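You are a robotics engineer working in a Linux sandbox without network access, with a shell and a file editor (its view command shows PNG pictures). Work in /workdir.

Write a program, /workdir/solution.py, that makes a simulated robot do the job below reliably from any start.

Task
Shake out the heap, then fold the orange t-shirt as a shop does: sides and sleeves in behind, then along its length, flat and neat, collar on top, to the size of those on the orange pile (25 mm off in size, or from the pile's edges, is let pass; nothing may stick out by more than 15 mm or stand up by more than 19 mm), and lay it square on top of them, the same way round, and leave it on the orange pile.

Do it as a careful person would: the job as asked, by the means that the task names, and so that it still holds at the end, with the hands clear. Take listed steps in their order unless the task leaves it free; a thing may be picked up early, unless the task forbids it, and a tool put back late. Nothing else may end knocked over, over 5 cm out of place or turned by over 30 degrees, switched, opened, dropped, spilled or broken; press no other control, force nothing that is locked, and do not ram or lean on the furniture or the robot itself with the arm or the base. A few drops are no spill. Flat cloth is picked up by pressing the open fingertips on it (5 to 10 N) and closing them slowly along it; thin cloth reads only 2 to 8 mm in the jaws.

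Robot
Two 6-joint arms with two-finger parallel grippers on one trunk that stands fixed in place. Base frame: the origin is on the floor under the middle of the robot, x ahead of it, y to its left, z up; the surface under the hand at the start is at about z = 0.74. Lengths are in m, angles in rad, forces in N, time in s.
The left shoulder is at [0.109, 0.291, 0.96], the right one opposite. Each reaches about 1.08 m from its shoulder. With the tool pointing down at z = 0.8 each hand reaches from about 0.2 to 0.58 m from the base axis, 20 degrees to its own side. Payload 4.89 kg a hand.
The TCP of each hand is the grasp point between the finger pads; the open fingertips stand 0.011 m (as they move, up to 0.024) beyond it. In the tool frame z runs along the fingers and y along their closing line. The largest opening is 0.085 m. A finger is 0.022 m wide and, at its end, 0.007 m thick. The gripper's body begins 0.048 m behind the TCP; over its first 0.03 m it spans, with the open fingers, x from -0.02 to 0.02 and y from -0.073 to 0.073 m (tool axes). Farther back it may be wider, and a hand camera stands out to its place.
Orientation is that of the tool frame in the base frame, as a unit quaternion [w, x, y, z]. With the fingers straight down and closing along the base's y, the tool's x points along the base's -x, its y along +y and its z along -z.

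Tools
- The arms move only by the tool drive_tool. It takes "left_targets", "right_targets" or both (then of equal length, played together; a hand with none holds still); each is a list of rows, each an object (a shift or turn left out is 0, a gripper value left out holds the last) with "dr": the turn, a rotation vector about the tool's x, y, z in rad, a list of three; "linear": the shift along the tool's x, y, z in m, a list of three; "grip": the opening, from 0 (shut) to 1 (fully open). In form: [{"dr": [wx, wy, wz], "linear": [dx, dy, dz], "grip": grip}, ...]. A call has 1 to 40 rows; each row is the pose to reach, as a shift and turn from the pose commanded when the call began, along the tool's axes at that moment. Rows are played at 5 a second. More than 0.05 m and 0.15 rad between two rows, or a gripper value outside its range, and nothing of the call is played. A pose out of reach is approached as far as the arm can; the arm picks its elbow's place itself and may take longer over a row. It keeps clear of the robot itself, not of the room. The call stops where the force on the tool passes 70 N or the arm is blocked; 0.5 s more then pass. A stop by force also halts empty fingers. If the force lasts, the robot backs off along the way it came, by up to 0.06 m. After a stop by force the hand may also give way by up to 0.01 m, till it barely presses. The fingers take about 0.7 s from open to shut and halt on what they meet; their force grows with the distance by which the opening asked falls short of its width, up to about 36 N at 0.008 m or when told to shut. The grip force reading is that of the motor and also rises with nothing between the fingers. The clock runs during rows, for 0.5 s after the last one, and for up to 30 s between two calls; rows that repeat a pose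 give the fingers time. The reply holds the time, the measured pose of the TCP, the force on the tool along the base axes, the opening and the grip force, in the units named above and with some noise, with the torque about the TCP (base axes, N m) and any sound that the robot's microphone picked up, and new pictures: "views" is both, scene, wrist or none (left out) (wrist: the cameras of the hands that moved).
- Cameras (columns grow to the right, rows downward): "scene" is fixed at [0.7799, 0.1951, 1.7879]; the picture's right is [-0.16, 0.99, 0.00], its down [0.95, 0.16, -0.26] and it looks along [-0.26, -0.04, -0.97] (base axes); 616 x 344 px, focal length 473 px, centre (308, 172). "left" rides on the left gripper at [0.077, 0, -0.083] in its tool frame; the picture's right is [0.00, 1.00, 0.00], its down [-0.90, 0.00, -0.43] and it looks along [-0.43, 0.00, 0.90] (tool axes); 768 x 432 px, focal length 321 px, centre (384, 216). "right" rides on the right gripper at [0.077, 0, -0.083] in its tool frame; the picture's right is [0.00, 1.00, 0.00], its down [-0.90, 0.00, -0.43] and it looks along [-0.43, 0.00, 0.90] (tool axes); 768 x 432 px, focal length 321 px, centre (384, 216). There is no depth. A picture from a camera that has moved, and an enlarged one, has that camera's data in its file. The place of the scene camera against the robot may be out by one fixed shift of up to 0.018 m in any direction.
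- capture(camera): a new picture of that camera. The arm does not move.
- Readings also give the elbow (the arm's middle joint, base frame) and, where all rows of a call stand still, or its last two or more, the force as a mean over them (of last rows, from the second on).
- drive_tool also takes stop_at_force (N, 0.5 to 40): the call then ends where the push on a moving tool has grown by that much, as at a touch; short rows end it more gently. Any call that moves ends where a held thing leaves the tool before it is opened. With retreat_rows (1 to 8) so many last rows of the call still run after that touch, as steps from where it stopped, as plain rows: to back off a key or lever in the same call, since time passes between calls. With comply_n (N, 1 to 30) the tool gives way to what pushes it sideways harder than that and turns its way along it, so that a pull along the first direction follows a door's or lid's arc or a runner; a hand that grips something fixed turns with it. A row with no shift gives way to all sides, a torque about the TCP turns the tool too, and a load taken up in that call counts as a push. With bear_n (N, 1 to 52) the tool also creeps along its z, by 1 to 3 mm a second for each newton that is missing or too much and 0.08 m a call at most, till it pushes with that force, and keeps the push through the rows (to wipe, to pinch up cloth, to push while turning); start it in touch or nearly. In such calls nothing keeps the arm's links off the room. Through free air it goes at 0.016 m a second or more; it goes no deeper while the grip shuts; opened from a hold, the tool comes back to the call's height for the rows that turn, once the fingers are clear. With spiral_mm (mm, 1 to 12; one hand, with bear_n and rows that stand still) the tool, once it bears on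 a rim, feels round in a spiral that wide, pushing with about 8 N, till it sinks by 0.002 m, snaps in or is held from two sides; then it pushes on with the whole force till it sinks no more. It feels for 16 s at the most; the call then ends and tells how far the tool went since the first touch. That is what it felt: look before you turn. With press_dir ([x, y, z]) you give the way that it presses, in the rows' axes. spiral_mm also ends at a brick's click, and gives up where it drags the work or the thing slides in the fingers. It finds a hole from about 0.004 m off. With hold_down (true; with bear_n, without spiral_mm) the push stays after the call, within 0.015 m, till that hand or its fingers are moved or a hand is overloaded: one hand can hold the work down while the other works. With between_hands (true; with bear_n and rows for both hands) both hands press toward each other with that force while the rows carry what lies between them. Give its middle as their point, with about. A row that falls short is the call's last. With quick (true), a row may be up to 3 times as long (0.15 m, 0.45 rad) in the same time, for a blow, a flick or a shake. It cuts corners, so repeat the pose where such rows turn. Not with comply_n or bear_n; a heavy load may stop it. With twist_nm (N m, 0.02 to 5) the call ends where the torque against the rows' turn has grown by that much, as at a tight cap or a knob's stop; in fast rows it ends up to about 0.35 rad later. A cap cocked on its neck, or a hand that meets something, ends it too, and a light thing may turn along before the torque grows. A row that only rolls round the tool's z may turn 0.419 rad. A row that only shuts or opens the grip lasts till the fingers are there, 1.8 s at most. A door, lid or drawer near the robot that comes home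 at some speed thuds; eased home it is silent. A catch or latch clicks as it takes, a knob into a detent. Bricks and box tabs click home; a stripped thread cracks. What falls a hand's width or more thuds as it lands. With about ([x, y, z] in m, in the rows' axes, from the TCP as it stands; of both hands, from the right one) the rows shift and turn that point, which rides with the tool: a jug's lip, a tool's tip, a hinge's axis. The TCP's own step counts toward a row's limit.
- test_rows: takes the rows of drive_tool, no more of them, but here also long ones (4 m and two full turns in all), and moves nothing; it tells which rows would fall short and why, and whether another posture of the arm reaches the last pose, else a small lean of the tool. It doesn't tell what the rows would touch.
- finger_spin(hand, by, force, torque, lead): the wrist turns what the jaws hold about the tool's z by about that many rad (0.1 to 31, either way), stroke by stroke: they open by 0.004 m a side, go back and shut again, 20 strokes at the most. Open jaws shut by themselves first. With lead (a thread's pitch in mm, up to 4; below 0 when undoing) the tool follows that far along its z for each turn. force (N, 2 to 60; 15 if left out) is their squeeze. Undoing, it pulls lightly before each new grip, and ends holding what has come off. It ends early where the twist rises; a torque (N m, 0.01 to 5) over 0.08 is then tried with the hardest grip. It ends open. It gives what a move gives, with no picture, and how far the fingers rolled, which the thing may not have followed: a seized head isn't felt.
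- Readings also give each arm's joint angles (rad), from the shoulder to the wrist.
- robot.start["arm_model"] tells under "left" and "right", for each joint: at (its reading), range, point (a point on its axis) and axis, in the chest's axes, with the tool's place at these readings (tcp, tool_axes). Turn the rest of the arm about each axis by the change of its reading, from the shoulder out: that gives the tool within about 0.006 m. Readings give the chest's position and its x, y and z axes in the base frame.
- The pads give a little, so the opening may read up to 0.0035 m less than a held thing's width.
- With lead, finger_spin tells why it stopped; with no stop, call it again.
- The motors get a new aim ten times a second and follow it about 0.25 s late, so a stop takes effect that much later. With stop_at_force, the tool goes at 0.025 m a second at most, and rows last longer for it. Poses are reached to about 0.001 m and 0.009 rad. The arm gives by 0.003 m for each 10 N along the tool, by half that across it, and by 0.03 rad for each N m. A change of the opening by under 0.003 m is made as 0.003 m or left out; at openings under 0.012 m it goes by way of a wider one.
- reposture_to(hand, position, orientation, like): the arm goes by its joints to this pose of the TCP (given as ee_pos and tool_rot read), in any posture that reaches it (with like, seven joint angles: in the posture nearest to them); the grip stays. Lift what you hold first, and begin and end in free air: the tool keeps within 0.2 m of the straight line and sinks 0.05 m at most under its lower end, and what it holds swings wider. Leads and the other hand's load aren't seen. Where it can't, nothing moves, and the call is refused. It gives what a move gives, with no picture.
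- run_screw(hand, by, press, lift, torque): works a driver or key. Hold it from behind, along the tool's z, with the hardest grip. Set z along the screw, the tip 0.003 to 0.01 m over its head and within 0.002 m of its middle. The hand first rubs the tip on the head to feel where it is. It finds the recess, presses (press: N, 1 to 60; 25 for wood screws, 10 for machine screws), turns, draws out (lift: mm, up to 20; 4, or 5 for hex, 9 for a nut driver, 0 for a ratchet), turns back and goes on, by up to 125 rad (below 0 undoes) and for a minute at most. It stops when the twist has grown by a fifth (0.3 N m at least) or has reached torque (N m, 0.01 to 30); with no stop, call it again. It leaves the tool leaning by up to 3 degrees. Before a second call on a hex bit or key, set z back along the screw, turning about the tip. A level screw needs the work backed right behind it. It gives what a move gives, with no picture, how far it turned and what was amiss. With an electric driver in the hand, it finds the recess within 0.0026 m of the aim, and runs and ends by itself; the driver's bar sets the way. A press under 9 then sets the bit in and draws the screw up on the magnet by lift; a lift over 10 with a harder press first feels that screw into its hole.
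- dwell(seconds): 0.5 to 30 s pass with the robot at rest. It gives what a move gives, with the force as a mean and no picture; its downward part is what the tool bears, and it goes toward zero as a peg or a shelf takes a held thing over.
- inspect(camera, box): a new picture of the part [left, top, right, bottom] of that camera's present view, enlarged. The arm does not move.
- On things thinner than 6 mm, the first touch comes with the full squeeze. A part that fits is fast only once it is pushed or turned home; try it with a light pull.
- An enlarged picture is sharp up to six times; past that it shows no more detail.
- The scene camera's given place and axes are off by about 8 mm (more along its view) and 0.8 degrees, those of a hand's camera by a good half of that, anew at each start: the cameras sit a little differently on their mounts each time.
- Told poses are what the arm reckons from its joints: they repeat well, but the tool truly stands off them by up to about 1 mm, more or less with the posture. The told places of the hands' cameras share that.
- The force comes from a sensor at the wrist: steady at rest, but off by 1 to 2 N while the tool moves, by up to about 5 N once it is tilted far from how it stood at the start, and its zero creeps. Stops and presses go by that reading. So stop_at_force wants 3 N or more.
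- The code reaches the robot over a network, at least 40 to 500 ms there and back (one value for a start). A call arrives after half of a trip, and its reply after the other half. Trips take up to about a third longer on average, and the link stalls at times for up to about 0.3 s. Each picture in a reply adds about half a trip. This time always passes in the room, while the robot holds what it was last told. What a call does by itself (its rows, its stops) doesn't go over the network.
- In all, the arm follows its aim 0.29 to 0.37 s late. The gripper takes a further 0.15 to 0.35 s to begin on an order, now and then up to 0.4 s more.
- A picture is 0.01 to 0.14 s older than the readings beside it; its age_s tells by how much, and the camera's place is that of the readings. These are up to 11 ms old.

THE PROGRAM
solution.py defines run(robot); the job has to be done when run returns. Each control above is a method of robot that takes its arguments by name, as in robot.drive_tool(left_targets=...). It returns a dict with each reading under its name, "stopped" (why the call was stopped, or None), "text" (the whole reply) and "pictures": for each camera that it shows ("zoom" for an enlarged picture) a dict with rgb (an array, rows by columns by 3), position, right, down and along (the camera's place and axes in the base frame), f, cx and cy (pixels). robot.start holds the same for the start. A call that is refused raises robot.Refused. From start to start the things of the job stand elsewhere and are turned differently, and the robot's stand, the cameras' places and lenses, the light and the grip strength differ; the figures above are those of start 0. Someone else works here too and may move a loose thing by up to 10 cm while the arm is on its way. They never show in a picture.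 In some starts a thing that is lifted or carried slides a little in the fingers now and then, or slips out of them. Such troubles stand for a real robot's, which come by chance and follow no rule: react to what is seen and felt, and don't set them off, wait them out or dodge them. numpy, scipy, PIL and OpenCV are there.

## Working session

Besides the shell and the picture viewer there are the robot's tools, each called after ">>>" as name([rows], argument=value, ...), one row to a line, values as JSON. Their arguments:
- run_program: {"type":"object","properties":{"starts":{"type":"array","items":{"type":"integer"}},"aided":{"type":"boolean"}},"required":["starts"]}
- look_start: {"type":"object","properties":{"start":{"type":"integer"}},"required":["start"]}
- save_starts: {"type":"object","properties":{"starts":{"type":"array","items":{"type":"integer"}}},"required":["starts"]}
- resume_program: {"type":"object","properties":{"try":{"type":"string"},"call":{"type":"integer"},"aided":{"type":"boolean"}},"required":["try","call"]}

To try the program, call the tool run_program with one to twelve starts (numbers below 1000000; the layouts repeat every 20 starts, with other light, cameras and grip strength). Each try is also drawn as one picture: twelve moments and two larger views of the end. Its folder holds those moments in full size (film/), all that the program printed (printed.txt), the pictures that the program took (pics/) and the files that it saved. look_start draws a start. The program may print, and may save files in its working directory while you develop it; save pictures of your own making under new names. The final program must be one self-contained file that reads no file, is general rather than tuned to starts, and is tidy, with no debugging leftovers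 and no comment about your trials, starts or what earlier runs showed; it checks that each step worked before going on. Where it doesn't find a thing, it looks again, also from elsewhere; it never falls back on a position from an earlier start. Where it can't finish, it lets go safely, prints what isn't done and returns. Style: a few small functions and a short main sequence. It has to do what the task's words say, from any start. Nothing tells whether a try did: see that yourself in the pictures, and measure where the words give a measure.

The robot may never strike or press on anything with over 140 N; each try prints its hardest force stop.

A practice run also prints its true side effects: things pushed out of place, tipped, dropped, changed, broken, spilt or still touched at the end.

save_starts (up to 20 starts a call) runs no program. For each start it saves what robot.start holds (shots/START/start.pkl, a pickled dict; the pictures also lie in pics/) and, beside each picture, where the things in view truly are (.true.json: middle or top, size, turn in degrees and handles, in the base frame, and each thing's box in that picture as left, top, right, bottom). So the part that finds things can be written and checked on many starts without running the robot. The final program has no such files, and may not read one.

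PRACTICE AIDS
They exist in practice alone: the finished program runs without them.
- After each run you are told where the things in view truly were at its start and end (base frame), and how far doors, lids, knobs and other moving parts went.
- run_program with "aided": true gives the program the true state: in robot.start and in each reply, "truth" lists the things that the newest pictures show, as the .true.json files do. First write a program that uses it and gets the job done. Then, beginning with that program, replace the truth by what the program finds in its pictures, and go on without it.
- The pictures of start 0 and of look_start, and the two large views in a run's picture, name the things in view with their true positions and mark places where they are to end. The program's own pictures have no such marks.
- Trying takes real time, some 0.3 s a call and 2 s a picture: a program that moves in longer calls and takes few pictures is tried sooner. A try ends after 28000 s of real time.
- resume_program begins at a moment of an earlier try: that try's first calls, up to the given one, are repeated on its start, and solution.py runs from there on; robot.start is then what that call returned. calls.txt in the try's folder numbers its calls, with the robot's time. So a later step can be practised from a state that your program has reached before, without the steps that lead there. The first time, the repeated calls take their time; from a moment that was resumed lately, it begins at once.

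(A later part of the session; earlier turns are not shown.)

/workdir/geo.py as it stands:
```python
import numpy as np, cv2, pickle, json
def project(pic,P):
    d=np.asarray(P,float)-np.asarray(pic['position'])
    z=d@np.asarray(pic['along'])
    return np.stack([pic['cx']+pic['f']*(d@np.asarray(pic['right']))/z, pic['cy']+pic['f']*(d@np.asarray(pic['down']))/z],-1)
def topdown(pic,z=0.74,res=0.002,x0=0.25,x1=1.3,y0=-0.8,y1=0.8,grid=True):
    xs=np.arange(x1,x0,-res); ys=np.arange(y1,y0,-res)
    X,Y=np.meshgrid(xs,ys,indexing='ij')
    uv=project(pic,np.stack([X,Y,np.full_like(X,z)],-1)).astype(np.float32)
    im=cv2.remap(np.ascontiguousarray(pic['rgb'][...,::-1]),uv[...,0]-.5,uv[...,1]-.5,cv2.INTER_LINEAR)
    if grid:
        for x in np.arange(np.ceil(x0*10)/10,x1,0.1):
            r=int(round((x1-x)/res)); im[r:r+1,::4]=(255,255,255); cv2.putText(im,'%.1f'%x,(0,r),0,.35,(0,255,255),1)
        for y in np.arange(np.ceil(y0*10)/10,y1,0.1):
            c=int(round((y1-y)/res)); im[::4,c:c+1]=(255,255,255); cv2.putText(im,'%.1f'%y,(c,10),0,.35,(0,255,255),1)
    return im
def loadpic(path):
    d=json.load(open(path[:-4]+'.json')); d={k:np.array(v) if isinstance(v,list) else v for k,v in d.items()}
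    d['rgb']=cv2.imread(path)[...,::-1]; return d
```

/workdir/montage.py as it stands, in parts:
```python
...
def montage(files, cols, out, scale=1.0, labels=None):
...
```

```bash
cd /workdir; cat e3.py; cat mock.py; cat mk.py
```

```text
def thr_of(robot, cam):
    pic = robot.start["pictures"][cam]
    X, Y = np.meshgrid(np.arange(.4, 1.0, .01), np.arange(-.5, .65, .01))
    P = np.stack([X, Y, np.full_like(X, TABLE)], -1)
    k = sample(pic, redness(pic), P, -9); b = sample(pic, pic["rgb"][..., 1].copy(), P)
    k = k[(k > -0.1) & (b > np.percentile(b[k > -1], 70))]
    return np.median(k) + 0.16

def hang_and_catch(g, h, thr, first, opening):
    o = OTHER[h]; s = SIDE[h]
    top = np.array([0.56, -0.10 if h == "right" else -0.14, 1.45 if first else 1.66])
    eye = np.array([0.5, top[1] - s * 0.36, 1.02])
    look = aim(s * np.pi / 2 * 0.9, np.radians(62))
    if first:
        g.move(**{h: [(g.pos(h) + [0, 0, .2], None), (top, aim(radial(h, top), np.radians(60)))], o: [(eye + [0, 0.1, .1], aim(s * .8, .5), 1.0), (eye, look)]}, step=0.08, turn=.25, quick=True, hold=1)
    else:
        g.move(**{h: ([0.56, -0.05, 1.25], aim(radial(h, top), np.radians(45))), o: ([0.56, -0.45, 1.15], aim(s * 1.0, np.radians(40)))}, step=0.08, turn=.25, quick=True)
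        g.log("swap")
        g.move(**{h: [(None, None)] * 2 + [(top, aim(radial(h, top), np.radians(90)))], o: [(None, None, 1.0)] * 2 + [(eye, look, 1.0)]}, step=0.06, turn=.2, quick=True, hold=1)
    g.log("hang")
    p = g.pos(h); R = g.rot(h)
    pic = g.snap(o); low = hanging_tip(pic, g.pos(h), thr[o]); note("low", low, "length", p[2] - low[2])
    drop = low[2] - TABLE
    tip = np.array([low[0], top[1]])
    R2 = aim(radial(h, top), np.radians(60 if first else 80))
    g.move(**{h: [(p - [0, 0, drop - 0.02], R2), (p + [0, s * 0.12, -drop - 0.05], R2), (p + [0, s * 0.32, -drop - 0.17], R2)],
              o: [([0.55, top[1] - s * 0.2, 0.98], aim(s * np.pi / 2, .4), 1.0), ([0.56, top[1] - s * 0.1, 0.96], aim(s * np.pi / 2, .2)), ([0.56, top[1] + s * 0.02, 0.93], aim(s * np.pi / 2, 0))]}, views="both", step=0.048, turn=.145)
    g.log("laid")
    pic = g.last["pictures"][o]
    t, inner = table_tip(pic, tip + [0, s * 0.03], np.array([0, -s]), thr[o]); note("tip", t, inner)
    pinch(g, {o: (inner, aim(s * np.pi / 2, 0))}, views="wrist", opening=opening)
    return p[2] - low[2]


OUT = {"left": aim(-np.pi / 2, 0), "right": aim(np.pi / 2, 0)}
def rz(a): return Rot.from_rotvec([0, 0, a]).as_matrix()
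def vec(a): return np.array([np.cos(a), np.sin(a)])
def pose(h, p, z, psi=0.0, most=0.795): return reach(h, np.r_[p[:2], z], rz(psi) @ OUT[h], most)
def pair(c, D, z, psi=0.0): return {h: pose(h, np.asarray(c) + SIDE[h] * D / 2 * vec(psi + np.pi / 2), z, psi) for h in HANDS}
def ways(ws): return {h: [w[h] for w in ws] for h in ws[0]}
FAST = dict(step=0.075, turn=0.25, quick=True)
def span(g): return np.linalg.norm(g.pos("left") - g.pos("right"))
def mid(g): return (g.pos("left") + g.pos("right"))[:2] / 2

def pinch2(g, spots, opening=0.42, force=7, base=TABLE):
    """spots: hand -> (xy, psi, shift of the TCP while closing)"""
    z = base + tip_ext(opening * 0.085)
    P = {h: pose(h, p, z + 0.012, psi, 0.805) for h, (p, psi, _) in spots.items()}
    g.move(**{h: (p + [0, 0, 0.09], R, opening) for h, (p, R) in P.items()}, step=.1, turn=.3, quick=True)
    g.move(**{h: P[h] for h in P}); g.log("over")
    ks = [0] * 4 + list(np.linspace(0, 1, 6)[1:]) + [1, 1]
    g.play({h: [(g.pos(h) + np.r_[spots[h][2], 0] * k, g.rot(h), opening * (1 - k)) for k in ks] for h in spots}, bear_n=force, views="wrist"); g.log("pinched")

def release(g, hands=HANDS, opening=0.35):
    g.move(**{h: [(None, None, opening)] * 4 + [(g.pos(h) + [0, 0, 0.04], None), (g.pos(h) + [0, 0, 0.088], None)] for h in hands}, step=.049)
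def look(g, hands=HANDS):
    g.move(**{h: (np.array([0.62, 0.12 if h == "left" else -0.48, 1.25]), OUT[h], 1.0) for h in hands}, step=.13, turn=.4, quick=True, hold=1, views="both"); g.log("looked")

def shake(g, D, z, psi=0.0):
    c = mid(g)
    path = [pair(c + vec(psi) * dx, D, z, psi) for dx in (.09, .09, -.04, -.04, .09, .09, 0, 0)]
    g.play({h: [w[h] + (None,) for w in path] for h in HANDS}, quick=True)

def lay(g, D, hang, x0, x1, yc, zend, do_shake=False):
    sg = np.sign(x1 - x0); top = TABLE + hang + 0.04
    c = mid(g); zmax = max(g.pos(h)[2] for h in HANDS)
    first = {h: pose(h, g.pos(h), max(zmax, TABLE + 0.2)) for h in HANDS}
    g.move(**ways([first, pair([np.clip(c[0], .5, .75), yc], D, top)]), **FAST, views="both"); g.log("hanging")
    if do_shake: shake(g, D, top)
    run_ = abs(x1 - x0)
    ws = [pair([x0, yc], D, top), pair([x0, yc], D, top - 0.03)]
    g.move(**ways(ws), **FAST)
    f = min(1, (run_ - 0.05) / (hang - 0.06))
    ws = [pair([x0 + sg * (0.03 + f * d), yc], D, max(zend, TABLE + hang - 0.02 - d)) for d in np.linspace(0, hang - 0.08, 5)] + [pair([x1, yc], D, zend)]
    g.move(**ways(ws), step=0.049, views="both"); g.log("laid")

KEYS = np.array([[-.242, .66], [.242, .66], [.373, .193], [-.373, .193], [0, .017]])
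def keys(g): return np.array(g.shirt["own_corners"] + [g.shirt["neck"]])[:, :2]
def fit(g, idx, P=None):
    A = KEYS[idx]; B = (keys(g) if P is None else P)[idx]
    U, _, Vt = np.linalg.svd((B - B.mean(0)).T @ (A - A.mean(0))); M = U @ Vt
    t = B.mean(0) - M @ A.mean(0); note("fit", idx, np.round(np.linalg.norm(A @ M.T + t - B, axis=1), 3), "face up" if np.linalg.det(M) > 0 else "face down")
    return M, t
def expect(g, o, vdir, up, side=1):
    if hasattr(g.robot, "mock"):
        v = vec(vdir); u = vec(vdir - np.pi / 2) * (1 if up else -1); K_ = np.c_[np.asarray(o) + KEYS @ np.array([u, v]), np.full(5, .74)]
        g.shirt = dict(own_corners=K_[:4].tolist(), neck=K_[4].tolist())

def main(robot):
    g = Rig(robot)
    k = int(round(robot.start["left_ee_pos"][0] * 1e4 + robot.start["pictures"]["scene"]["position"][0] * 1e4))
    variant = k % 2; note("variant", variant)
    thr = {c: thr_of(robot, c) for c in ("left", "right", "scene")}
    heap = g.truth(robot.start)["centre"]
    pile = [t for t in robot.start["truth"] if t["name"] == "folded orange t-shirt"]; pile = max(pile, key=lambda t: t["centre"][2])
    pc, pa = np.array(pile["centre"][:2]), np.radians(pile["yaw"] + 90)
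    edge = lambda x: pc[1] - 0.155 / np.cos(pa) + (x - pc[0]) * np.tan(pa)
    g.move(right=[([heap[0], heap[1], 0.95], aim(0.8, 0), 0.7), ([heap[0], heap[1], 0.81], None)] + [(None, None, 0.0)] * 5); g.log("down")
    hang_and_catch(g, "right", thr, True, 0.45)
    for n in range(2):
        L = hang_and_catch(g, "left", thr, False, 0.45)
        if L > 0.69: break
        if n == 1: note("not diagonal"); return
        hang_and_catch(g, "right", thr, False, 0.45)
    D = L - 0.045
    yl = min(edge(0.6), 0.15) + 0.03
    lay(g, D, 0.48, 0.82, 0.31, yl - D / 2, 0.84, True)
    release(g, ["left"]); look(g, ["left"])
    K_ = keys(g); hem = int(np.argmin(np.linalg.norm(K_[:4] - g.pos("right")[:2], axis=1)))
    if hasattr(robot, "mock"): hem = robot.mock; expect(g, [.67, yl - .13], np.radians(-132), hem == 1)
    if hem > 1: note("hem is not in the right hand"); release(g, ["right"]); look(g); return
    s = 1 if hem == 1 else -1
    M, t = fit(g, [hem, 3 - hem, 4]); up = np.linalg.det(M) > 0
    p = M @ [s * 0.18, 0.078] + t
    pinch2(g, {"left": (p, radial("left", p) + np.pi / 2, np.zeros(2))}, 0.45)
    D = 0.575; yc = -0.51 + D / 2
    if up: lay(g, D, 0.56, 0.40, 0.925, yc, 0.79, True)
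    else: lay(g, D, 0.56, 0.98, 0.49, yc, 0.83, True)
    release(g); look(g)
    expect(g, [.72, .135], -np.pi / 2, True)
    M, t = fit(g, [0, 1, 4]); s = np.sign(M[0, 0]); K_ = keys(g)
    far = 1 if s > 0 else 0
    hemdir = unit(K_[1 - far] - K_[far])
    pR = K_[far] + hemdir * 0.099 - M[:, 1] * 0.02
    pL = K_[4] + M @ [s * 0.143, 0.043]
    if np.linalg.det(M) < 0 or pR[1] < -0.535 or max(pL[0], pR[0]) > 0.98: note("bad lay", pL, pR); return
    psi = np.arctan2(*(pL - pR)[::-1]) - np.pi / 2
    pinch2(g, {"left": (pL, psi, np.zeros(2)), "right": (pR, psi, np.zeros(2))})
    D = span(g) + 0.003
    yt = min(min(edge(0.42), edge(0.72)) - 0.005, 0.135)
    lay(g, D, 0.51, 0.92, 0.385, yt - 0.06 - D / 2, 0.772)
    xA = mid(g)[0] - 0.012
    release(g); look(g)
    expect(g, [.516, yt], -np.pi / 2, False)
    K_ = keys(g); far = int(np.argmax(K_[:2, 0])); tip, cor = K_[3 - far], K_[far]
    xB = xA + 0.286
    pL = tip + [-0.028, -0.012]; pR = np.array([cor[0] - 0.021, max(cor[1] + 0.02, -0.52)])
    note("fold B", xA, tip, cor)
    sh = np.array([-0.018, 0])
    pinch2(g, {"left": (pL, 0.0, sh), "right": (pR, 0.0, sh)})
    P0 = {h: g.pos(h) for h in HANDS}; ws = []
    for a in np.linspace(0, np.pi, 11)[1:]:
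        ws.append({h: pose(h, [xB + 0.003 + (P0[h][0] - xB - 0.003) * np.cos(a), P0[h][1]], 0.768 + 0.01 * a / np.pi + 0.55 * (P0[h][0] - xB) * np.sin(a), 0.0, 0.805) for h in HANDS})
    g.move(**ways(ws), step=0.049, views="both"); g.log("folded B")
    release(g); look(g)
    expect(g, [.516, yt], -np.pi / 2, False)
    neck = keys(g)[4]; c = np.array([xA + 0.143, neck[1] + 0.017 - 0.06])
    sh = np.array([0, -0.022]); D = 0.24
    pinch2(g, {"left": (c + [D / 2, 0], -np.pi / 2, sh), "right": (c - [D / 2, 0], -np.pi / 2, sh)}, 0.52)
    c = mid(g); ve = 0.08; ell = 0.66 - ve; ptop = 0.787
    A = lambda a: pc + vec(pa) * (a - 0.186)
    if variant == 0:
        g.move(**ways([pair(c + [0, -0.02], D, TABLE + 0.3, -np.pi / 2), pair(c + [0, -0.1], D, ptop + ell + 0.03, -np.pi / 2)]), step=0.049, views="both"); g.log("strip hangs")
        g.move(**ways([pair((c + A(.29)) / 2, D, ptop + ell + 0.03, -np.pi / 4), pair(A(0.29), D, ptop + ell + 0.03, pa)]), step=0.049, hold=2, views="both"); g.log("over pile")
        ws = [pair(A(a), D, ptop + 0.022 + z, pa) for a, z in ((0.29, ell - 0.01), (0.24, ell - 0.05), (0.12, ell - 0.16), (-0.02, 0.295))]
        g.move(**ways(ws), step=0.04, views="both"); g.log("lower half laid")
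        ws = [pair(A(a), D, ptop + 0.022 + z, pa) for a, z in ((0.03, 0.275), (0.15, 0.18), (0.24, 0.09), (0.372 - ve, 0.02))]
        g.move(**ways(ws), step=0.04, views="both"); g.log("upper half laid")
    else:
        ws = [pair(c + [0, dy], D, TABLE + z, -np.pi / 2) for dy, z in ((0.0, 0.1), (0.1, 0.24), (0.2, 0.29))]
        g.move(**ways(ws), step=0.049, views="both"); g.log("dragged")
        hem = keys(g)[:2, 1].mean() if not hasattr(robot, "mock") else c[1] - 0.25
        yf = hem + 0.28; note("hem", hem, "fold at", yf)
        ws = [pair([c[0], yf - a], D, TABLE + 0.022 + z, -np.pi / 2) for a, z in ((0.0, 0.28), (0.15, 0.18), (0.24, 0.09), (0.372 - ve, 0.02))]
        g.move(**ways(ws), step=0.045, views="both"); g.log("folded along")
        release(g); look(g)
        c = np.array([c[0], yf - 0.028]); D = 0.23
        pinch2(g, {"left": (c + [D / 2, 0], -np.pi / 2, sh), "right": (c - [D / 2, 0], -np.pi / 2, sh)}, 0.55, base=TABLE + 0.012)
        c = mid(g); ell = 0.34
        g.move(**ways([pair(c + [0, -0.02], D, TABLE + 0.2, -np.pi / 2), pair(c + [0, -0.08], D, ptop + ell + 0.06, -np.pi / 2)]), step=0.049, views="both"); g.log("packet hangs")
        g.move(**ways([pair((c + A(.39)) / 2, D, ptop + ell + 0.06, -np.pi / 4), pair(A(0.385), D, ptop + ell + 0.06, pa)]), step=0.049, hold=2, views="both"); g.log("over pile")
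        ws = [pair(A(a), D, ptop + 0.022 + z, pa) for a, z in ((0.385, ell), (0.33, ell - 0.04), (0.2, ell - 0.16), (0.08, 0.06), (0.03, 0.012))]
        g.move(**ways(ws), step=0.04, views="both"); g.log("packet laid")
    release(g)
    g.move(left=(np.r_[A(0.1), 1.15], down(pa), 1.0), right=(np.r_[A(0.2) - [0, 0.42], 0.95], aim(np.pi / 2, 0.7), 1.0), step=.1, turn=.3, quick=True, hold=2, views="both"); g.log("end")

def run(robot):
    import traceback
    try: main(robot)
    except Exception:
        note(traceback.format_exc()); print(traceback.format_exc()[-200:])
import pickle, numpy as np, json, copy
from kin import *
from geo import loadpic
class Mock:
    class Refused(Exception): pass
    def __init__(s,n=0):
        s.start=pickle.load(open(f'shots/{n}/start.pkl','rb')); s.start['truth']=json.load(open(f'shots/{n}/pics/000_scene.true.json'))['things']
        s.st=copy.deepcopy(s.start); s.q={h:np.array(s.start[h+'_joint angles'])[J] for h in K}; s.n=0
    def pics(s):
        P=copy.deepcopy(s.start['pictures'])
        for h in K:
            p,R,_,_=K[h].fk(s.q[h]); P[h].update(position=p+R@[.077,0,-.083],right=R[:,1],down=R@[-.9,0,-.43],along=R@[-.43,0,.9]); P[h]['rgb'][150:330,300:450]=(180,100,50)
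        return P
    def capture(s,camera): return {'pictures':s.pics(),'truth':s.st['truth'],'stopped':None}
    def drive_tool(s,views='none',quick=False,**kw):
        s.n+=1
        for h in K:
            rows=kw.get(h+'_targets')
            if not rows: continue
            assert len(rows)<=40
            p0,R0,_,_=K[h].fk(s.q[h]); lp=np.zeros(3); lr=Rot.identity(); worst=0;dq=0
            for r in rows:
                l=np.array(r['linear']); d=Rot.from_rotvec(r['dr']); m=3 if quick else 1
                assert np.linalg.norm(l-lp)<=.05*m+1e-9 and (lr.inv()*d).magnitude()<=.15*m+1e-9,(h,l-lp,(lr.inv()*d).magnitude())
                lp,lr=l,d; q,e=K[h].ik(p0+R0@l,R0@d.as_matrix(),s.q[h]); worst=max(worst,e); dq=max(dq,np.abs(q-s.q[h]).max()); s.q[h]=q
            p,R,_,_=K[h].fk(s.q[h]); s.st[h+'_ee_pos']=list(np.round(p,4)); x,y,z,w=Rot.from_matrix(R).as_quat(); s.st[h+'_tool_rot']=[w,x,y,z]
            if worst>.002 or dq>.5: print('call',s.n,h,'short %.3f dq %.2f'%(worst,dq),np.round(p,2),np.round(s.q[h],2))
            n=len(rows)
        s.st['t']+=n*.2+.5; s.st['pictures']=s.pics(); return copy.deepcopy(s.st)
if __name__=='__main__':
    import solution
    m=Mock(0); m.st['truth'][1]['own_corners']=[[.4,-.1,.74],[.7,-.4,.74],[.8,-.1,.74],[.4,-.4,.74]]; solution.run(m); print(m.st['t'],m.n)
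from mock import *
import solution,os
for n,hem in ((4,1),(7,0),(15,1),(9,0),(16,0)):
    if os.path.exists('log.txt'): os.remove('log.txt')
    solution.hanging_tip=lambda pic,top,thr: top-[0,0,.73 if top[2]>1.5 else .42]
    solution.table_tip=lambda pic,near,away,thr:(np.r_[near,.74],np.r_[near,.74])
    m=Mock(n); m.mock=hem; solution.run(m); print(n,round(m.st['t']),m.n,[l.strip() for l in open('log.txt') if 'variant' in l or 'bad' in l])
```

```bash
cd /workdir; sed -i 's/variant = k % 2;/variant = (k \/\/ 3) % 2;/' e3.py; cat lib0.py e3.py > solution.py; python mk.py 2>&1 | tail -20
```

```text
call 16 left short 0.000 dq 0.52 [0.62 0.12 1.25] [ 0.28  0.37  0.85  1.22  1.57 -1.29]
call 48 right short 0.000 dq 0.57 [ 0.59 -0.12  0.95] [ 0.03  0.28  1.94  2.24  0.87 -1.54]
4 109 48 ['variant 0']
call 16 left short 0.000 dq 0.52 [0.62 0.12 1.25] [ 0.28  0.37  0.85  1.22  1.57 -1.29]
call 43 left short 0.009 dq 0.07 [0.64 0.25 1.03] [ 0.06  0.25  1.58  1.83  1.57 -3.05]
call 46 right short 0.000 dq 0.59 [ 0.62 -0.48  1.25] [-0.35  0.17  1.11  1.28  1.57 -1.92]
7 121 54 ['variant 1']
15 120 54 ['variant 1']
9 111 48 ['variant 0']
call 16 left short 0.000 dq 0.52 [0.62 0.12 1.25] [ 0.28  0.37  0.85  1.22  1.57 -1.29]
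16 110 48 ['variant 0']
```

>>> run_program(starts=[4,7,11,13,15,16,17,24,27,31,36,37], aided=true)

```text
start 4: the program ran to its end; ended at 60 s after 18 calls; force stops 0; side effects: ts shirt is still touched; picture: runs/005_start4/film.png
truly, at the start (base frame, m): orange pile top [0.579, 0.306, 0.79], turned -80.0 degrees; orange t-shirt middle [0.6, -0.087, 0.784], its own corners (two of the hem, then the upper outer ends) [[0.506, -0.095, 0.743], [0.61, -0.069, 0.742], [0.519, -0.212, 0.752], [0.531, -0.028, 0.741]], the middle of its top edge [0.709, -0.119, 0.744], 12% lying open; folded orange t-shirt middle [0.573, 0.301, 0.775], turned -79.0 degrees; folded orange t-shirt middle [0.586, 0.315, 0.755], turned -81.0 degrees; shirt board middle [0.579, 0.306, 0.743], turned -80.0 degrees; polishing cloth middle [0.715, 0.607, 0.759], its own corners [[0.86, 0.567, 0.741], [0.738, 0.556, 0.741], [0.621, 0.708, 0.758], [0.713, 0.57, 0.782]], 23% lying open
truly, at the end (base frame, m): orange pile top [0.579, 0.306, 0.79], turned -80.0 degrees; orange t-shirt middle [0.47, -0.188, 0.744], its own corners (two of the hem, then the upper outer ends) [[0.6, -0.273, 0.742], [0.304, -0.583, 0.802], [0.771, -0.339, 0.747], [0.326, 0.173, 0.696]], the middle of its top edge [0.638, 0.017, 0.742], 64% lying open
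", line 264, in main
    if hem > 1: note("hem is not in the right hand"); release(g, ["right"]); look(g); return
       ^^^^^^^
TypeError: '>' not supported between instances of 'function' and 'int'

start 7: the program ran to its end; ended at 65 s after 18 calls; force stops 0; side effects: ts shirt is still touched; picture: runs/005_start7/film.png
truly, at the start (base frame, m): orange pile top [0.583, 0.347, 0.79], turned -84.0 degrees; orange t-shirt middle [0.616, -0.132, 0.784], its own corners (two of the hem, then the upper outer ends) [[0.71, -0.124, 0.743], [0.606, -0.151, 0.742], [0.697, -0.007, 0.752], [0.685, -0.192, 0.741]], the middle of its top edge [0.507, -0.101, 0.744], 12% lying open; folded orange t-shirt middle [0.577, 0.342, 0.775], turned -83.0 degrees; folded orange t-shirt middle [0.592, 0.355, 0.755], turned -85.0 degrees; shirt board middle [0.583, 0.347, 0.743], turned -84.0 degrees
truly, at the end (base frame, m): orange pile top [0.583, 0.347, 0.79], turned -84.0 degrees; orange t-shirt middle [0.458, -0.186, 0.743], its own corners (two of the hem, then the upper outer ends) [[0.3, -0.573, 0.828], [0.62, -0.273, 0.746], [0.343, 0.175, 0.675], [0.747, -0.337, 0.743]], the middle of its top edge [0.624, 0.02, 0.742], 61% lying open
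", line 264, in main
    if hem > 1: note("hem is not in the right hand"); release(g, ["right"]); look(g); return
       ^^^^^^^
TypeError: '>' not supported between instances of 'function' and 'int'

start 11: the program ran to its end; ended at 69 s after 18 calls; force stops 0; side effects: ts shirt is still touched; picture: runs/005_start11/film.png
truly, at the start (base frame, m): orange pile top [0.558, 0.331, 0.79], turned -89.0 degrees; orange t-shirt middle [0.616, -0.133, 0.784], its own corners (two of the hem, then the upper outer ends) [[0.71, -0.125, 0.743], [0.606, -0.151, 0.742], [0.697, -0.007, 0.752], [0.685, -0.192, 0.741]], the middle of its top edge [0.507, -0.101, 0.744], 12% lying open; folded orange t-shirt middle [0.551, 0.327, 0.775], turned -87.0 degrees; folded orange t-shirt middle [0.567, 0.334, 0.755], turned -90.0 degrees; shirt board middle [0.558, 0.331, 0.743], turned -89.0 degrees; polishing cloth middle [0.715, 0.607, 0.759], its own corners [[0.86, 0.567, 0.741], [0.738, 0.556, 0.741], [0.621, 0.708, 0.758], [0.714, 0.569, 0.782]], 23% lying open
truly, at the end (base frame, m): orange pile top [0.558, 0.331, 0.79], turned -89.0 degrees; orange t-shirt middle [0.485, -0.155, 0.748], its own corners (two of the hem, then the upper outer ends) [[0.312, -0.527, 0.811], [0.642, -0.256, 0.758], [0.343, 0.177, 0.676], [0.78, -0.296, 0.743]], the middle of its top edge [0.632, 0.054, 0.742], 58% lying open
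", line 264, in main
    if hem > 1: note("hem is not in the right hand"); release(g, ["right"]); look(g); return
       ^^^^^^^
TypeError: '>' not supported between instances of 'function' and 'int'

start 13: the program ran to its end; ended at 67 s after 18 calls; force stops 0; side effects: ts shirt is still touched; picture: runs/005_start13/film.png
truly, at the start (base frame, m): orange pile top [0.594, 0.293, 0.79], turned -97.0 degrees; orange t-shirt middle [0.6, -0.087, 0.784], its own corners (two of the hem, then the upper outer ends) [[0.506, -0.095, 0.743], [0.61, -0.069, 0.742], [0.519, -0.213, 0.752], [0.531, -0.028, 0.741]], the middle of its top edge [0.709, -0.119, 0.744], 12% lying open; folded orange t-shirt middle [0.588, 0.289, 0.775], turned -96.0 degrees; polishing cloth middle [0.715, 0.607, 0.759], its own corners [[0.86, 0.567, 0.741], [0.738, 0.556, 0.741], [0.621, 0.708, 0.758], [0.714, 0.569, 0.782]], 23% lying open; folded orange t-shirt middle [0.604, 0.287, 0.755], turned -99.0 degrees; shirt board middle [0.594, 0.293, 0.743], turned -97.0 degrees
truly, at the end (base frame, m): orange pile top [0.594, 0.293, 0.79], turned -97.0 degrees; orange t-shirt middle [0.486, -0.187, 0.746], its own corners (two of the hem, then the upper outer ends) [[0.633, -0.271, 0.742], [0.31, -0.581, 0.822], [0.79, -0.328, 0.744], [0.343, 0.162, 0.686]], the middle of its top edge [0.64, 0.021, 0.742], 63% lying open
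", line 264, in main
    if hem > 1: note("hem is not in the right hand"); release(g, ["right"]); look(g); return
       ^^^^^^^
TypeError: '>' not supported between instances of 'function' and 'int'

start 15: the program ran to its end; ended at 66 s after 18 calls; force stops 0; side effects: ts shirt is still touched; picture: runs/005_start15/film.png
truly, at the start (base frame, m): orange pile top [0.577, 0.22, 0.79], turned -95.0 degrees; orange t-shirt middle [0.616, -0.133, 0.784], its own corners (two of the hem, then the upper outer ends) [[0.71, -0.125, 0.743], [0.606, -0.151, 0.742], [0.697, -0.007, 0.752], [0.685, -0.192, 0.741]], the middle of its top edge [0.507, -0.101, 0.744], 12% lying open; folded orange t-shirt middle [0.57, 0.217, 0.775], turned -94.0 degrees; folded orange t-shirt middle [0.587, 0.215, 0.755], turned -96.0 degrees; shirt board middle [0.577, 0.22, 0.743], turned -95.0 degrees
truly, at the end (base frame, m): orange pile top [0.577, 0.22, 0.79], turned -95.0 degrees; orange t-shirt middle [0.479, -0.25, 0.747], its own corners (two of the hem, then the upper outer ends) [[0.308, -0.627, 0.806], [0.64, -0.338, 0.756], [0.338, 0.093, 0.679], [0.773, -0.399, 0.744]], the middle of its top edge [0.635, -0.046, 0.742], 61% lying open
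", line 264, in main
    if hem > 1: note("hem is not in the right hand"); release(g, ["right"]); look(g); return
       ^^^^^^^
TypeError: '>' not supported between instances of 'function' and 'int'

start 16: the program ran to its end; ended at 62 s after 18 calls; force stops 0; side effects: ts shirt is still touched; picture: runs/005_start16/film.png
truly, at the start (base frame, m): orange pile top [0.572, 0.356, 0.79], turned -94.0 degrees; orange t-shirt middle [0.616, -0.133, 0.784], its own corners (two of the hem, then the upper outer ends) [[0.71, -0.125, 0.743], [0.606, -0.151, 0.742], [0.697, -0.007, 0.752], [0.685, -0.192, 0.741]], the middle of its top edge [0.507, -0.101, 0.744], 12% lying open; folded orange t-shirt middle [0.565, 0.352, 0.775], turned -93.0 degrees; folded orange t-shirt middle [0.582, 0.351, 0.755], turned -96.0 degrees; shirt board middle [0.572, 0.356, 0.743], turned -94.0 degrees; polishing cloth middle [0.715, 0.607, 0.759], its own corners [[0.86, 0.567, 0.741], [0.738, 0.556, 0.741], [0.621, 0.708, 0.758], [0.714, 0.569, 0.782]], 23% lying open
truly, at the end (base frame, m): orange pile top [0.572, 0.356, 0.79], turned -94.0 degrees; orange t-shirt middle [0.48, -0.156, 0.749], its own corners (two of the hem, then the upper outer ends) [[0.315, -0.527, 0.829], [0.641, -0.262, 0.752], [0.337, 0.19, 0.691], [0.767, -0.308, 0.744]], the middle of its top edge [0.632, 0.046, 0.742], 57% lying open
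", line 264, in main
    if hem > 1: note("hem is not in the right hand"); release(g, ["right"]); look(g); return
       ^^^^^^^
TypeError: '>' not supported between instances of 'function' and 'int'

start 17: the program ran to its end; ended at 57 s after 18 calls; force stops 0; side effects: ts shirt is still touched; picture: runs/005_start17/film.png
truly, at the start (base frame, m): orange pile top [0.567, 0.266, 0.79], turned -90.0 degrees; orange t-shirt middle [0.616, -0.133, 0.784], its own corners (two of the hem, then the upper outer ends) [[0.71, -0.125, 0.743], [0.606, -0.151, 0.742], [0.697, -0.007, 0.752], [0.685, -0.192, 0.741]], the middle of its top edge [0.507, -0.101, 0.744], 12% lying open; folded orange t-shirt middle [0.561, 0.262, 0.775], turned -89.0 degrees; folded orange t-shirt middle [0.578, 0.267, 0.755], turned -92.0 degrees; shirt board middle [0.567, 0.266, 0.743], turned -90.0 degrees; polishing cloth middle [0.715, 0.607, 0.759], its own corners [[0.86, 0.567, 0.741], [0.738, 0.556, 0.741], [0.621, 0.708, 0.758], [0.714, 0.569, 0.782]], 23% lying open
truly, at the end (base frame, m): orange pile top [0.567, 0.266, 0.79], turned -90.0 degrees; orange t-shirt middle [0.475, -0.207, 0.75], its own corners (two of the hem, then the upper outer ends) [[0.313, -0.58, 0.815], [0.634, -0.299, 0.75], [0.339, 0.161, 0.731], [0.76, -0.372, 0.749]], the middle of its top edge [0.639, -0.011, 0.742], 59% lying open
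", line 264, in main
    if hem > 1: note("hem is not in the right hand"); release(g, ["right"]); look(g); return
       ^^^^^^^
TypeError: '>' not supported between instances of 'function' and 'int'

start 24: the program ran to its end; ended at 60 s after 18 calls; force stops 0; side effects: ts shirt is still touched; picture: runs/005_start24/film.png
truly, at the start (base frame, m): orange pile top [0.579, 0.306, 0.79], turned -80.0 degrees; orange t-shirt middle [0.6, -0.087, 0.784], its own corners (two of the hem, then the upper outer ends) [[0.506, -0.095, 0.743], [0.61, -0.069, 0.742], [0.519, -0.213, 0.752], [0.531, -0.028, 0.741]], the middle of its top edge [0.709, -0.119, 0.744], 12% lying open; folded orange t-shirt middle [0.573, 0.301, 0.775], turned -79.0 degrees; folded orange t-shirt middle [0.587, 0.315, 0.755], turned -82.0 degrees; shirt board middle [0.579, 0.306, 0.743], turned -80.0 degrees
truly, at the end (base frame, m): orange pile top [0.579, 0.306, 0.79], turned -80.0 degrees; orange t-shirt middle [0.487, -0.147, 0.748], its own corners (two of the hem, then the upper outer ends) [[0.627, -0.239, 0.742], [0.312, -0.519, 0.816], [0.789, -0.286, 0.745], [0.347, 0.199, 0.713]], the middle of its top edge [0.639, 0.064, 0.742], 61% lying open
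", line 264, in main
    if hem > 1: note("hem is not in the right hand"); release(g, ["right"]); look(g); return
       ^^^^^^^
TypeError: '>' not supported between instances of 'function' and 'int'

start 27: the program ran to its end; ended at 69 s after 18 calls; force stops 0; side effects: ts shirt is still touched; picture: runs/005_start27/film.png
truly, at the start (base frame, m): orange pile top [0.584, 0.347, 0.79], turned -84.0 degrees; orange t-shirt middle [0.616, -0.133, 0.784], its own corners (two of the hem, then the upper outer ends) [[0.71, -0.125, 0.743], [0.606, -0.151, 0.742], [0.697, -0.007, 0.752], [0.685, -0.192, 0.741]], the middle of its top edge [0.507, -0.101, 0.744], 12% lying open; folded orange t-shirt middle [0.578, 0.342, 0.775], turned -83.0 degrees; folded orange t-shirt middle [0.592, 0.355, 0.755], turned -85.0 degrees; shirt board middle [0.584, 0.347, 0.743], turned -84.0 degrees; polishing cloth middle [0.715, 0.607, 0.759], its own corners [[0.86, 0.567, 0.741], [0.738, 0.556, 0.741], [0.621, 0.708, 0.758], [0.714, 0.569, 0.782]], 23% lying open
truly, at the end (base frame, m): orange t-shirt middle [0.484, -0.151, 0.748], its own corners (two of the hem, then the upper outer ends) [[0.31, -0.517, 0.811], [0.642, -0.242, 0.756], [0.343, 0.186, 0.681], [0.773, -0.303, 0.747]], the middle of its top edge [0.637, 0.053, 0.742], 58% lying open
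", line 264, in main
    if hem > 1: note("hem is not in the right hand"); release(g, ["right"]); look(g); return
       ^^^^^^^
TypeError: '>' not supported between instances of 'function' and 'int'

start 31: the program ran to its end; ended at 70 s after 18 calls; force stops 0; side effects: ts shirt is still touched; picture: runs/005_start31/film.png
truly, at the start (base frame, m): orange pile top [0.558, 0.331, 0.79], turned -89.0 degrees; orange t-shirt middle [0.616, -0.132, 0.784], its own corners (two of the hem, then the upper outer ends) [[0.71, -0.124, 0.743], [0.606, -0.151, 0.742], [0.697, -0.007, 0.752], [0.685, -0.192, 0.741]], the middle of its top edge [0.507, -0.101, 0.744], 12% lying open; folded orange t-shirt middle [0.551, 0.327, 0.775], turned -87.0 degrees; folded orange t-shirt middle [0.567, 0.334, 0.755], turned -90.0 degrees; shirt board middle [0.558, 0.331, 0.743], turned -89.0 degrees
truly, at the end (base frame, m): orange pile top [0.558, 0.331, 0.79], turned -89.0 degrees; orange t-shirt middle [0.478, -0.161, 0.748], its own corners (two of the hem, then the upper outer ends) [[0.311, -0.511, 0.815], [0.622, -0.275, 0.755], [0.342, 0.181, 0.684], [0.777, -0.302, 0.743]], the middle of its top edge [0.634, 0.047, 0.742], 61% lying open
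", line 264, in main
    if hem > 1: note("hem is not in the right hand"); release(g, ["right"]); look(g); return
       ^^^^^^^
TypeError: '>' not supported between instances of 'function' and 'int'

start 36: the program ran to its end; ended at 69 s after 18 calls; force stops 0; side effects: ts shirt is still touched; picture: runs/005_start36/film.png
truly, at the start (base frame, m): orange pile top [0.572, 0.356, 0.79], turned -94.0 degrees; orange t-shirt middle [0.616, -0.133, 0.784], its own corners (two of the hem, then the upper outer ends) [[0.71, -0.125, 0.743], [0.606, -0.151, 0.742], [0.697, -0.007, 0.752], [0.685, -0.192, 0.741]], the middle of its top edge [0.507, -0.101, 0.744], 12% lying open; folded orange t-shirt middle [0.565, 0.352, 0.775], turned -93.0 degrees; folded orange t-shirt middle [0.582, 0.351, 0.755], turned -96.0 degrees; shirt board middle [0.572, 0.356, 0.743], turned -94.0 degrees; polishing cloth middle [0.715, 0.607, 0.759], its own corners [[0.86, 0.567, 0.741], [0.738, 0.556, 0.741], [0.621, 0.708, 0.758], [0.714, 0.569, 0.782]], 23% lying open
truly, at the end (base frame, m): orange t-shirt middle [0.463, -0.176, 0.747], its own corners (two of the hem, then the upper outer ends) [[0.318, -0.561, 0.837], [0.627, -0.275, 0.755], [0.341, 0.171, 0.675], [0.755, -0.325, 0.745]], the middle of its top edge [0.621, 0.029, 0.742], 61% lying open
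", line 264, in main
    if hem > 1: note("hem is not in the right hand"); release(g, ["right"]); look(g); return
       ^^^^^^^
TypeError: '>' not supported between instances of 'function' and 'int'

start 37: the program ran to its end; ended at 77 s after 18 calls; force stops 0; side effects: ts shirt is still touched; picture: runs/005_start37/film.png
truly, at the start (base frame, m): orange pile top [0.567, 0.266, 0.79], turned -90.0 degrees; orange t-shirt middle [0.616, -0.133, 0.784], its own corners (two of the hem, then the upper outer ends) [[0.71, -0.125, 0.743], [0.606, -0.151, 0.742], [0.697, -0.007, 0.752], [0.685, -0.192, 0.741]], the middle of its top edge [0.507, -0.101, 0.744], 12% lying open; folded orange t-shirt middle [0.561, 0.262, 0.775], turned -89.0 degrees; folded orange t-shirt middle [0.578, 0.267, 0.755], turned -92.0 degrees; shirt board middle [0.567, 0.266, 0.743], turned -90.0 degrees; polishing cloth middle [0.715, 0.607, 0.759], its own corners [[0.86, 0.567, 0.741], [0.738, 0.556, 0.741], [0.621, 0.708, 0.758], [0.714, 0.569, 0.782]], 23% lying open
truly, at the end (base frame, m): orange pile top [0.567, 0.266, 0.79], turned -90.0 degrees; orange t-shirt middle [0.462, -0.201, 0.926], its own corners (two of the hem, then the upper outer ends) [[0.305, -0.636, 0.819], [0.477, -0.217, 0.769], [0.568, 0.122, 1.225], [0.603, -0.261, 0.743]], the middle of its top edge [0.521, 0.041, 0.86], 18% lying open
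", line 264, in main
    if hem > 1: note("hem is not in the right hand"); release(g, ["right"]); look(g); return
       ^^^^^^^
TypeError: '>' not supported between instances of 'function' and 'int'
```

```bash
cd /workdir; grep -n "mock" e3.py; cat runs/005_start4/calls.txt | cut -c1-150; cat runs/005_start37/log.txt | cut -c1-200 | tail -40; ls runs/005_start4/pics; cat top.py montage.py geo.py
```

```text
85:    if hasattr(g.robot, "mock"):
110:    if hasattr(robot, "mock"): hem = robot.mock; expect(g, [.67, yl - .13], np.radians(-132), hem == 1)
162:        hem = keys(g)[:2, 1].mean() if not hasattr(robot, "mock") else c[1] - 0.25
1 6.1 s drive_tool
2 9.0 s drive_tool
3 9.0 s capture
4 13.0 s drive_tool
5 15.2 s drive_tool
6 24.5 s drive_tool
7 26.9 s drive_tool
8 31.0 s drive_tool
9 31.0 s capture
10 34.5 s drive_tool
11 36.8 s drive_tool
12 42.2 s drive_tool
13 46.8 s drive_tool
14 50.0 s drive_tool
15 51.8 s drive_tool
16 55.7 s drive_tool
17 58.1 s drive_tool
18 60.0 s drive_tool
      own [[0.658, -0.394, 0.881], [0.599, -0.351, 0.845], [0.562, -0.052, 1.221], [0.653, -0.441, 0.749]] neck [0.566, -0.199, 0.893] top 1.247 open 0.09
[700s real, t=36.4] hang stopped=None
     left [0.5617, -0.1394, 1.6601] F [-1.6, -2.1, 1.3] gap 0.0025 30.0
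     right [0.5003, -0.4998, 1.0199] F [1.3, -1.6, -1.7] gap 0.0853 0.0
      own [[0.559, -0.19, 0.887], [0.623, -0.097, 1.119], [0.578, -0.15, 1.643], [0.598, -0.101, 0.951]] neck [0.638, -0.193, 1.285] top 1.662 open 0.06
low [ 0.573389   -0.14138972  0.8691    ] length 0.7909999999999713
[760s real, t=41.6] laid stopped=None
     left [0.5617, 0.1812, 1.3619] F [-1.2, -2.4, 1.4] gap 0.0025 30.4
     right [0.5598, -0.1207, 0.9315] F [0.3, -0.9, 0.0] gap 0.0853 0.0
      own [[0.545, -0.152, 0.756], [0.556, 0.164, 0.812], [0.574, 0.171, 1.341], [0.581, 0.023, 0.748]] neck [0.642, 0.157, 0.981] top 1.36 open 0.12
tip [ 0.543789 -0.1488    0.746   ] [ 0.54021253 -0.12491176  0.746     ]
[808s real, t=45.7] over stopped=None
     left [0.5619, 0.1812, 1.3616] F [-1.3, -1.9, 1.1] gap 0.0025 29.6
     right [0.5401, -0.124, 0.7693] F [0.2, -0.3, 0.3] gap 0.0392 0.0
      own [[0.542, -0.152, 0.756], [0.556, 0.164, 0.812], [0.575, 0.171, 1.341], [0.581, 0.023, 0.748]] neck [0.644, 0.172, 0.981] top 1.36 open 0.12
[943s real, t=55.2] pinched stopped=None
     left [0.5617, 0.1812, 1.3617] F [-1.2, -2.0, 1.1] gap 0.0025 29.7
     right [0.5401, -0.1236, 0.7662] F [-0.3, 0.9, 7.6] gap 0.005 4.6
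      own [[0.534, -0.153, 0.75], [0.556, 0.164, 0.812], [0.574, 0.171, 1.341], [0.581, 0.023, 0.748]] neck [0.644, 0.173, 0.981] top 1.36 open 0.12
[1011s real, t=59.5] hanging stopped=None
     left [0.5504, 0.1374, 1.2601] F [0.2, -0.9, -0.1] gap 0.0025 29.8
     right [0.552, -0.6071, 1.2585] F [0.2, 0.9, -0.7] gap 0.0047 3.9
      own [[0.547, -0.637, 1.241], [0.569, -0.322, 0.925], [0.551, 0.153, 1.239], [0.55, -0.386, 0.78]] neck [0.554, -0.029, 0.901] top 1.257 open 0.11
[1183s real, t=71.0] laid stopped=None
     left [0.3116, 0.1381, 0.8387] F [0.4, -0.8, 0.2] gap 0.0025 29.1
     right [0.3101, -0.608, 0.841] F [0.7, 0.6, -1.3] gap 0.0047 4.7
      own [[0.305, -0.639, 0.824], [0.595, -0.319, 0.758], [0.312, 0.154, 0.818], [0.745, -0.382, 0.744]] neck [0.611, -0.026, 0.742] top 0.84 open 0.63
[1253s real, t=76.8] looked stopped=None
     left [0.6193, 0.1157, 1.2484] F [-2.0, -5.9, -3.7] gap 0.0853 0.0
     right [0.3105, -0.6071, 0.8418] F [2.5, 5.7, 2.5] gap 0.0047 4.3
      own [[0.305, -0.637, 0.819], [0.477, -0.218, 0.769], [0.568, 0.122, 1.226], [0.603, -0.261, 0.743]] neck [0.548, 0.036, 0.861] top 1.242 open 0.18
Traceback (most recent call last):
  File "solution.py", line 332, in run
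    try: main(robot)
         ~~~~^^^^^^^
  File "solution.py", line 264, in main
    if hem > 1: note("hem is not in the right hand"); release(g, ["right"]); look(g); return
       ^^^^^^^
TypeError: '>' not supported between instances of 'function' and 'int'

000_left.json
000_left.png
000_right.json
000_right.png
000_scene.json
000_scene.png
004_left.json
004_left.png
005_left.json
005_left.png
005_right.json
005_right.png
005_scene.json
005_scene.png
007_left.json
007_left.png
012_right.json
012_right.png
013_left.json
013_left.png
013_right.json
013_right.png
013_scene.json
013_scene.png
015_right.json
015_right.png
017_left.json
017_left.png
017_right.json
017_right.png
017_scene.json
017_scene.png
021_left.json
021_left.png
021_right.json
021_right.png
021_scene.json
021_scene.png
023_left.json
023_left.png
023_scene.json
023_scene.png
import sys,glob,re,ast
from geo import *; from montage import *
def owns(run):
    L=[l for l in open(run+'/log.txt') if 'own [' in l]
    if not L: return []
    m=re.search(r'own (\[\[.*\]\]) neck (\[.*?\])',L[-1]); return ast.literal_eval(m[1])+[ast.literal_eval(m[2])]
if __name__=='__main__':
    pre=sys.argv[1]; ims=[];lab=[]
    for r in sorted(glob.glob(f'runs/{pre}_start*'),key=lambda r:int(r.split('start')[1])):
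        p=loadpic(sorted(glob.glob(r+'/pics/*scene.png'))[-1]); res=.002
        im=topdown(p,x0=.28,x1=1.05,y0=-.62,y1=.3,res=res,grid=False)
        for k,P in enumerate(owns(r)):
            cv2.circle(im,(int((.3-P[1])/res),int((1.05-P[0])/res)),4,[(255,0,0),(255,255,0),(0,255,0),(0,255,255),(255,0,255)][k],-1)
        ims.append(im); lab.append(r.split('start')[1])
    montage(ims,4,'v/a.png',labels=lab)
import sys, cv2, numpy as np
def montage(files, cols, out, scale=1.0, labels=None):
    ims=[]
    for i,f in enumerate(files):
        im=cv2.imread(f) if isinstance(f,str) else f.copy()
        if scale!=1: im=cv2.resize(im,None,fx=scale,fy=scale,interpolation=cv2.INTER_AREA if scale<1 else cv2.INTER_CUBIC)
        cv2.putText(im,str(labels[i] if labels else i),(4,16),0,0.5,(0,255,255),1)
        ims.append(im)
    h=max(i.shape[0] for i in ims); w=max(i.shape[1] for i in ims)
    rows=(len(ims)+cols-1)//cols
    M=np.zeros((rows*h,cols*w,3),np.uint8)
    for k,im in enumerate(ims):
        M[k//cols*h:k//cols*h+im.shape[0],k%cols*w:k%cols*w+im.shape[1]]=im
    cv2.imwrite(out,M)
import numpy as np, cv2, pickle, json
def project(pic,P):
    d=np.asarray(P,float)-np.asarray(pic['position'])
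    z=d@np.asarray(pic['along'])
    return np.stack([pic['cx']+pic['f']*(d@np.asarray(pic['right']))/z, pic['cy']+pic['f']*(d@np.asarray(pic['down']))/z],-1)
def topdown(pic,z=0.74,res=0.002,x0=0.25,x1=1.3,y0=-0.8,y1=0.8,grid=True):
    xs=np.arange(x1,x0,-res); ys=np.arange(y1,y0,-res)
    X,Y=np.meshgrid(xs,ys,indexing='ij')
    uv=project(pic,np.stack([X,Y,np.full_like(X,z)],-1)).astype(np.float32)
    im=cv2.remap(np.ascontiguousarray(pic['rgb'][...,::-1]),uv[...,0]-.5,uv[...,1]-.5,cv2.INTER_LINEAR)
    if grid:
        for x in np.arange(np.ceil(x0*10)/10,x1,0.1):
            r=int(round((x1-x)/res)); im[r:r+1,::4]=(255,255,255); cv2.putText(im,'%.1f'%x,(0,r),0,.35,(0,255,255),1)
        for y in np.arange(np.ceil(y0*10)/10,y1,0.1):
            c=int(round((y1-y)/res)); im[::4,c:c+1]=(255,255,255); cv2.putText(im,'%.1f'%y,(c,10),0,.35,(0,255,255),1)
    return im
def loadpic(path):
    d=json.load(open(path[:-4]+'.json')); d={k:np.array(v) if isinstance(v,list) else v for k,v in d.items()}
    d['rgb']=cv2.imread(path)[...,::-1]; return d
```

```bash
cd /workdir; python top.py 005; python - <<'E'
from montage import *
r='runs/005_start37/pics/'
montage([r+'007_left.png',r+'013_left.png',r+'021_left.png',r+'023_left.png'],2,'v/b.png',.7)
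E
```

```text
(no output)
```

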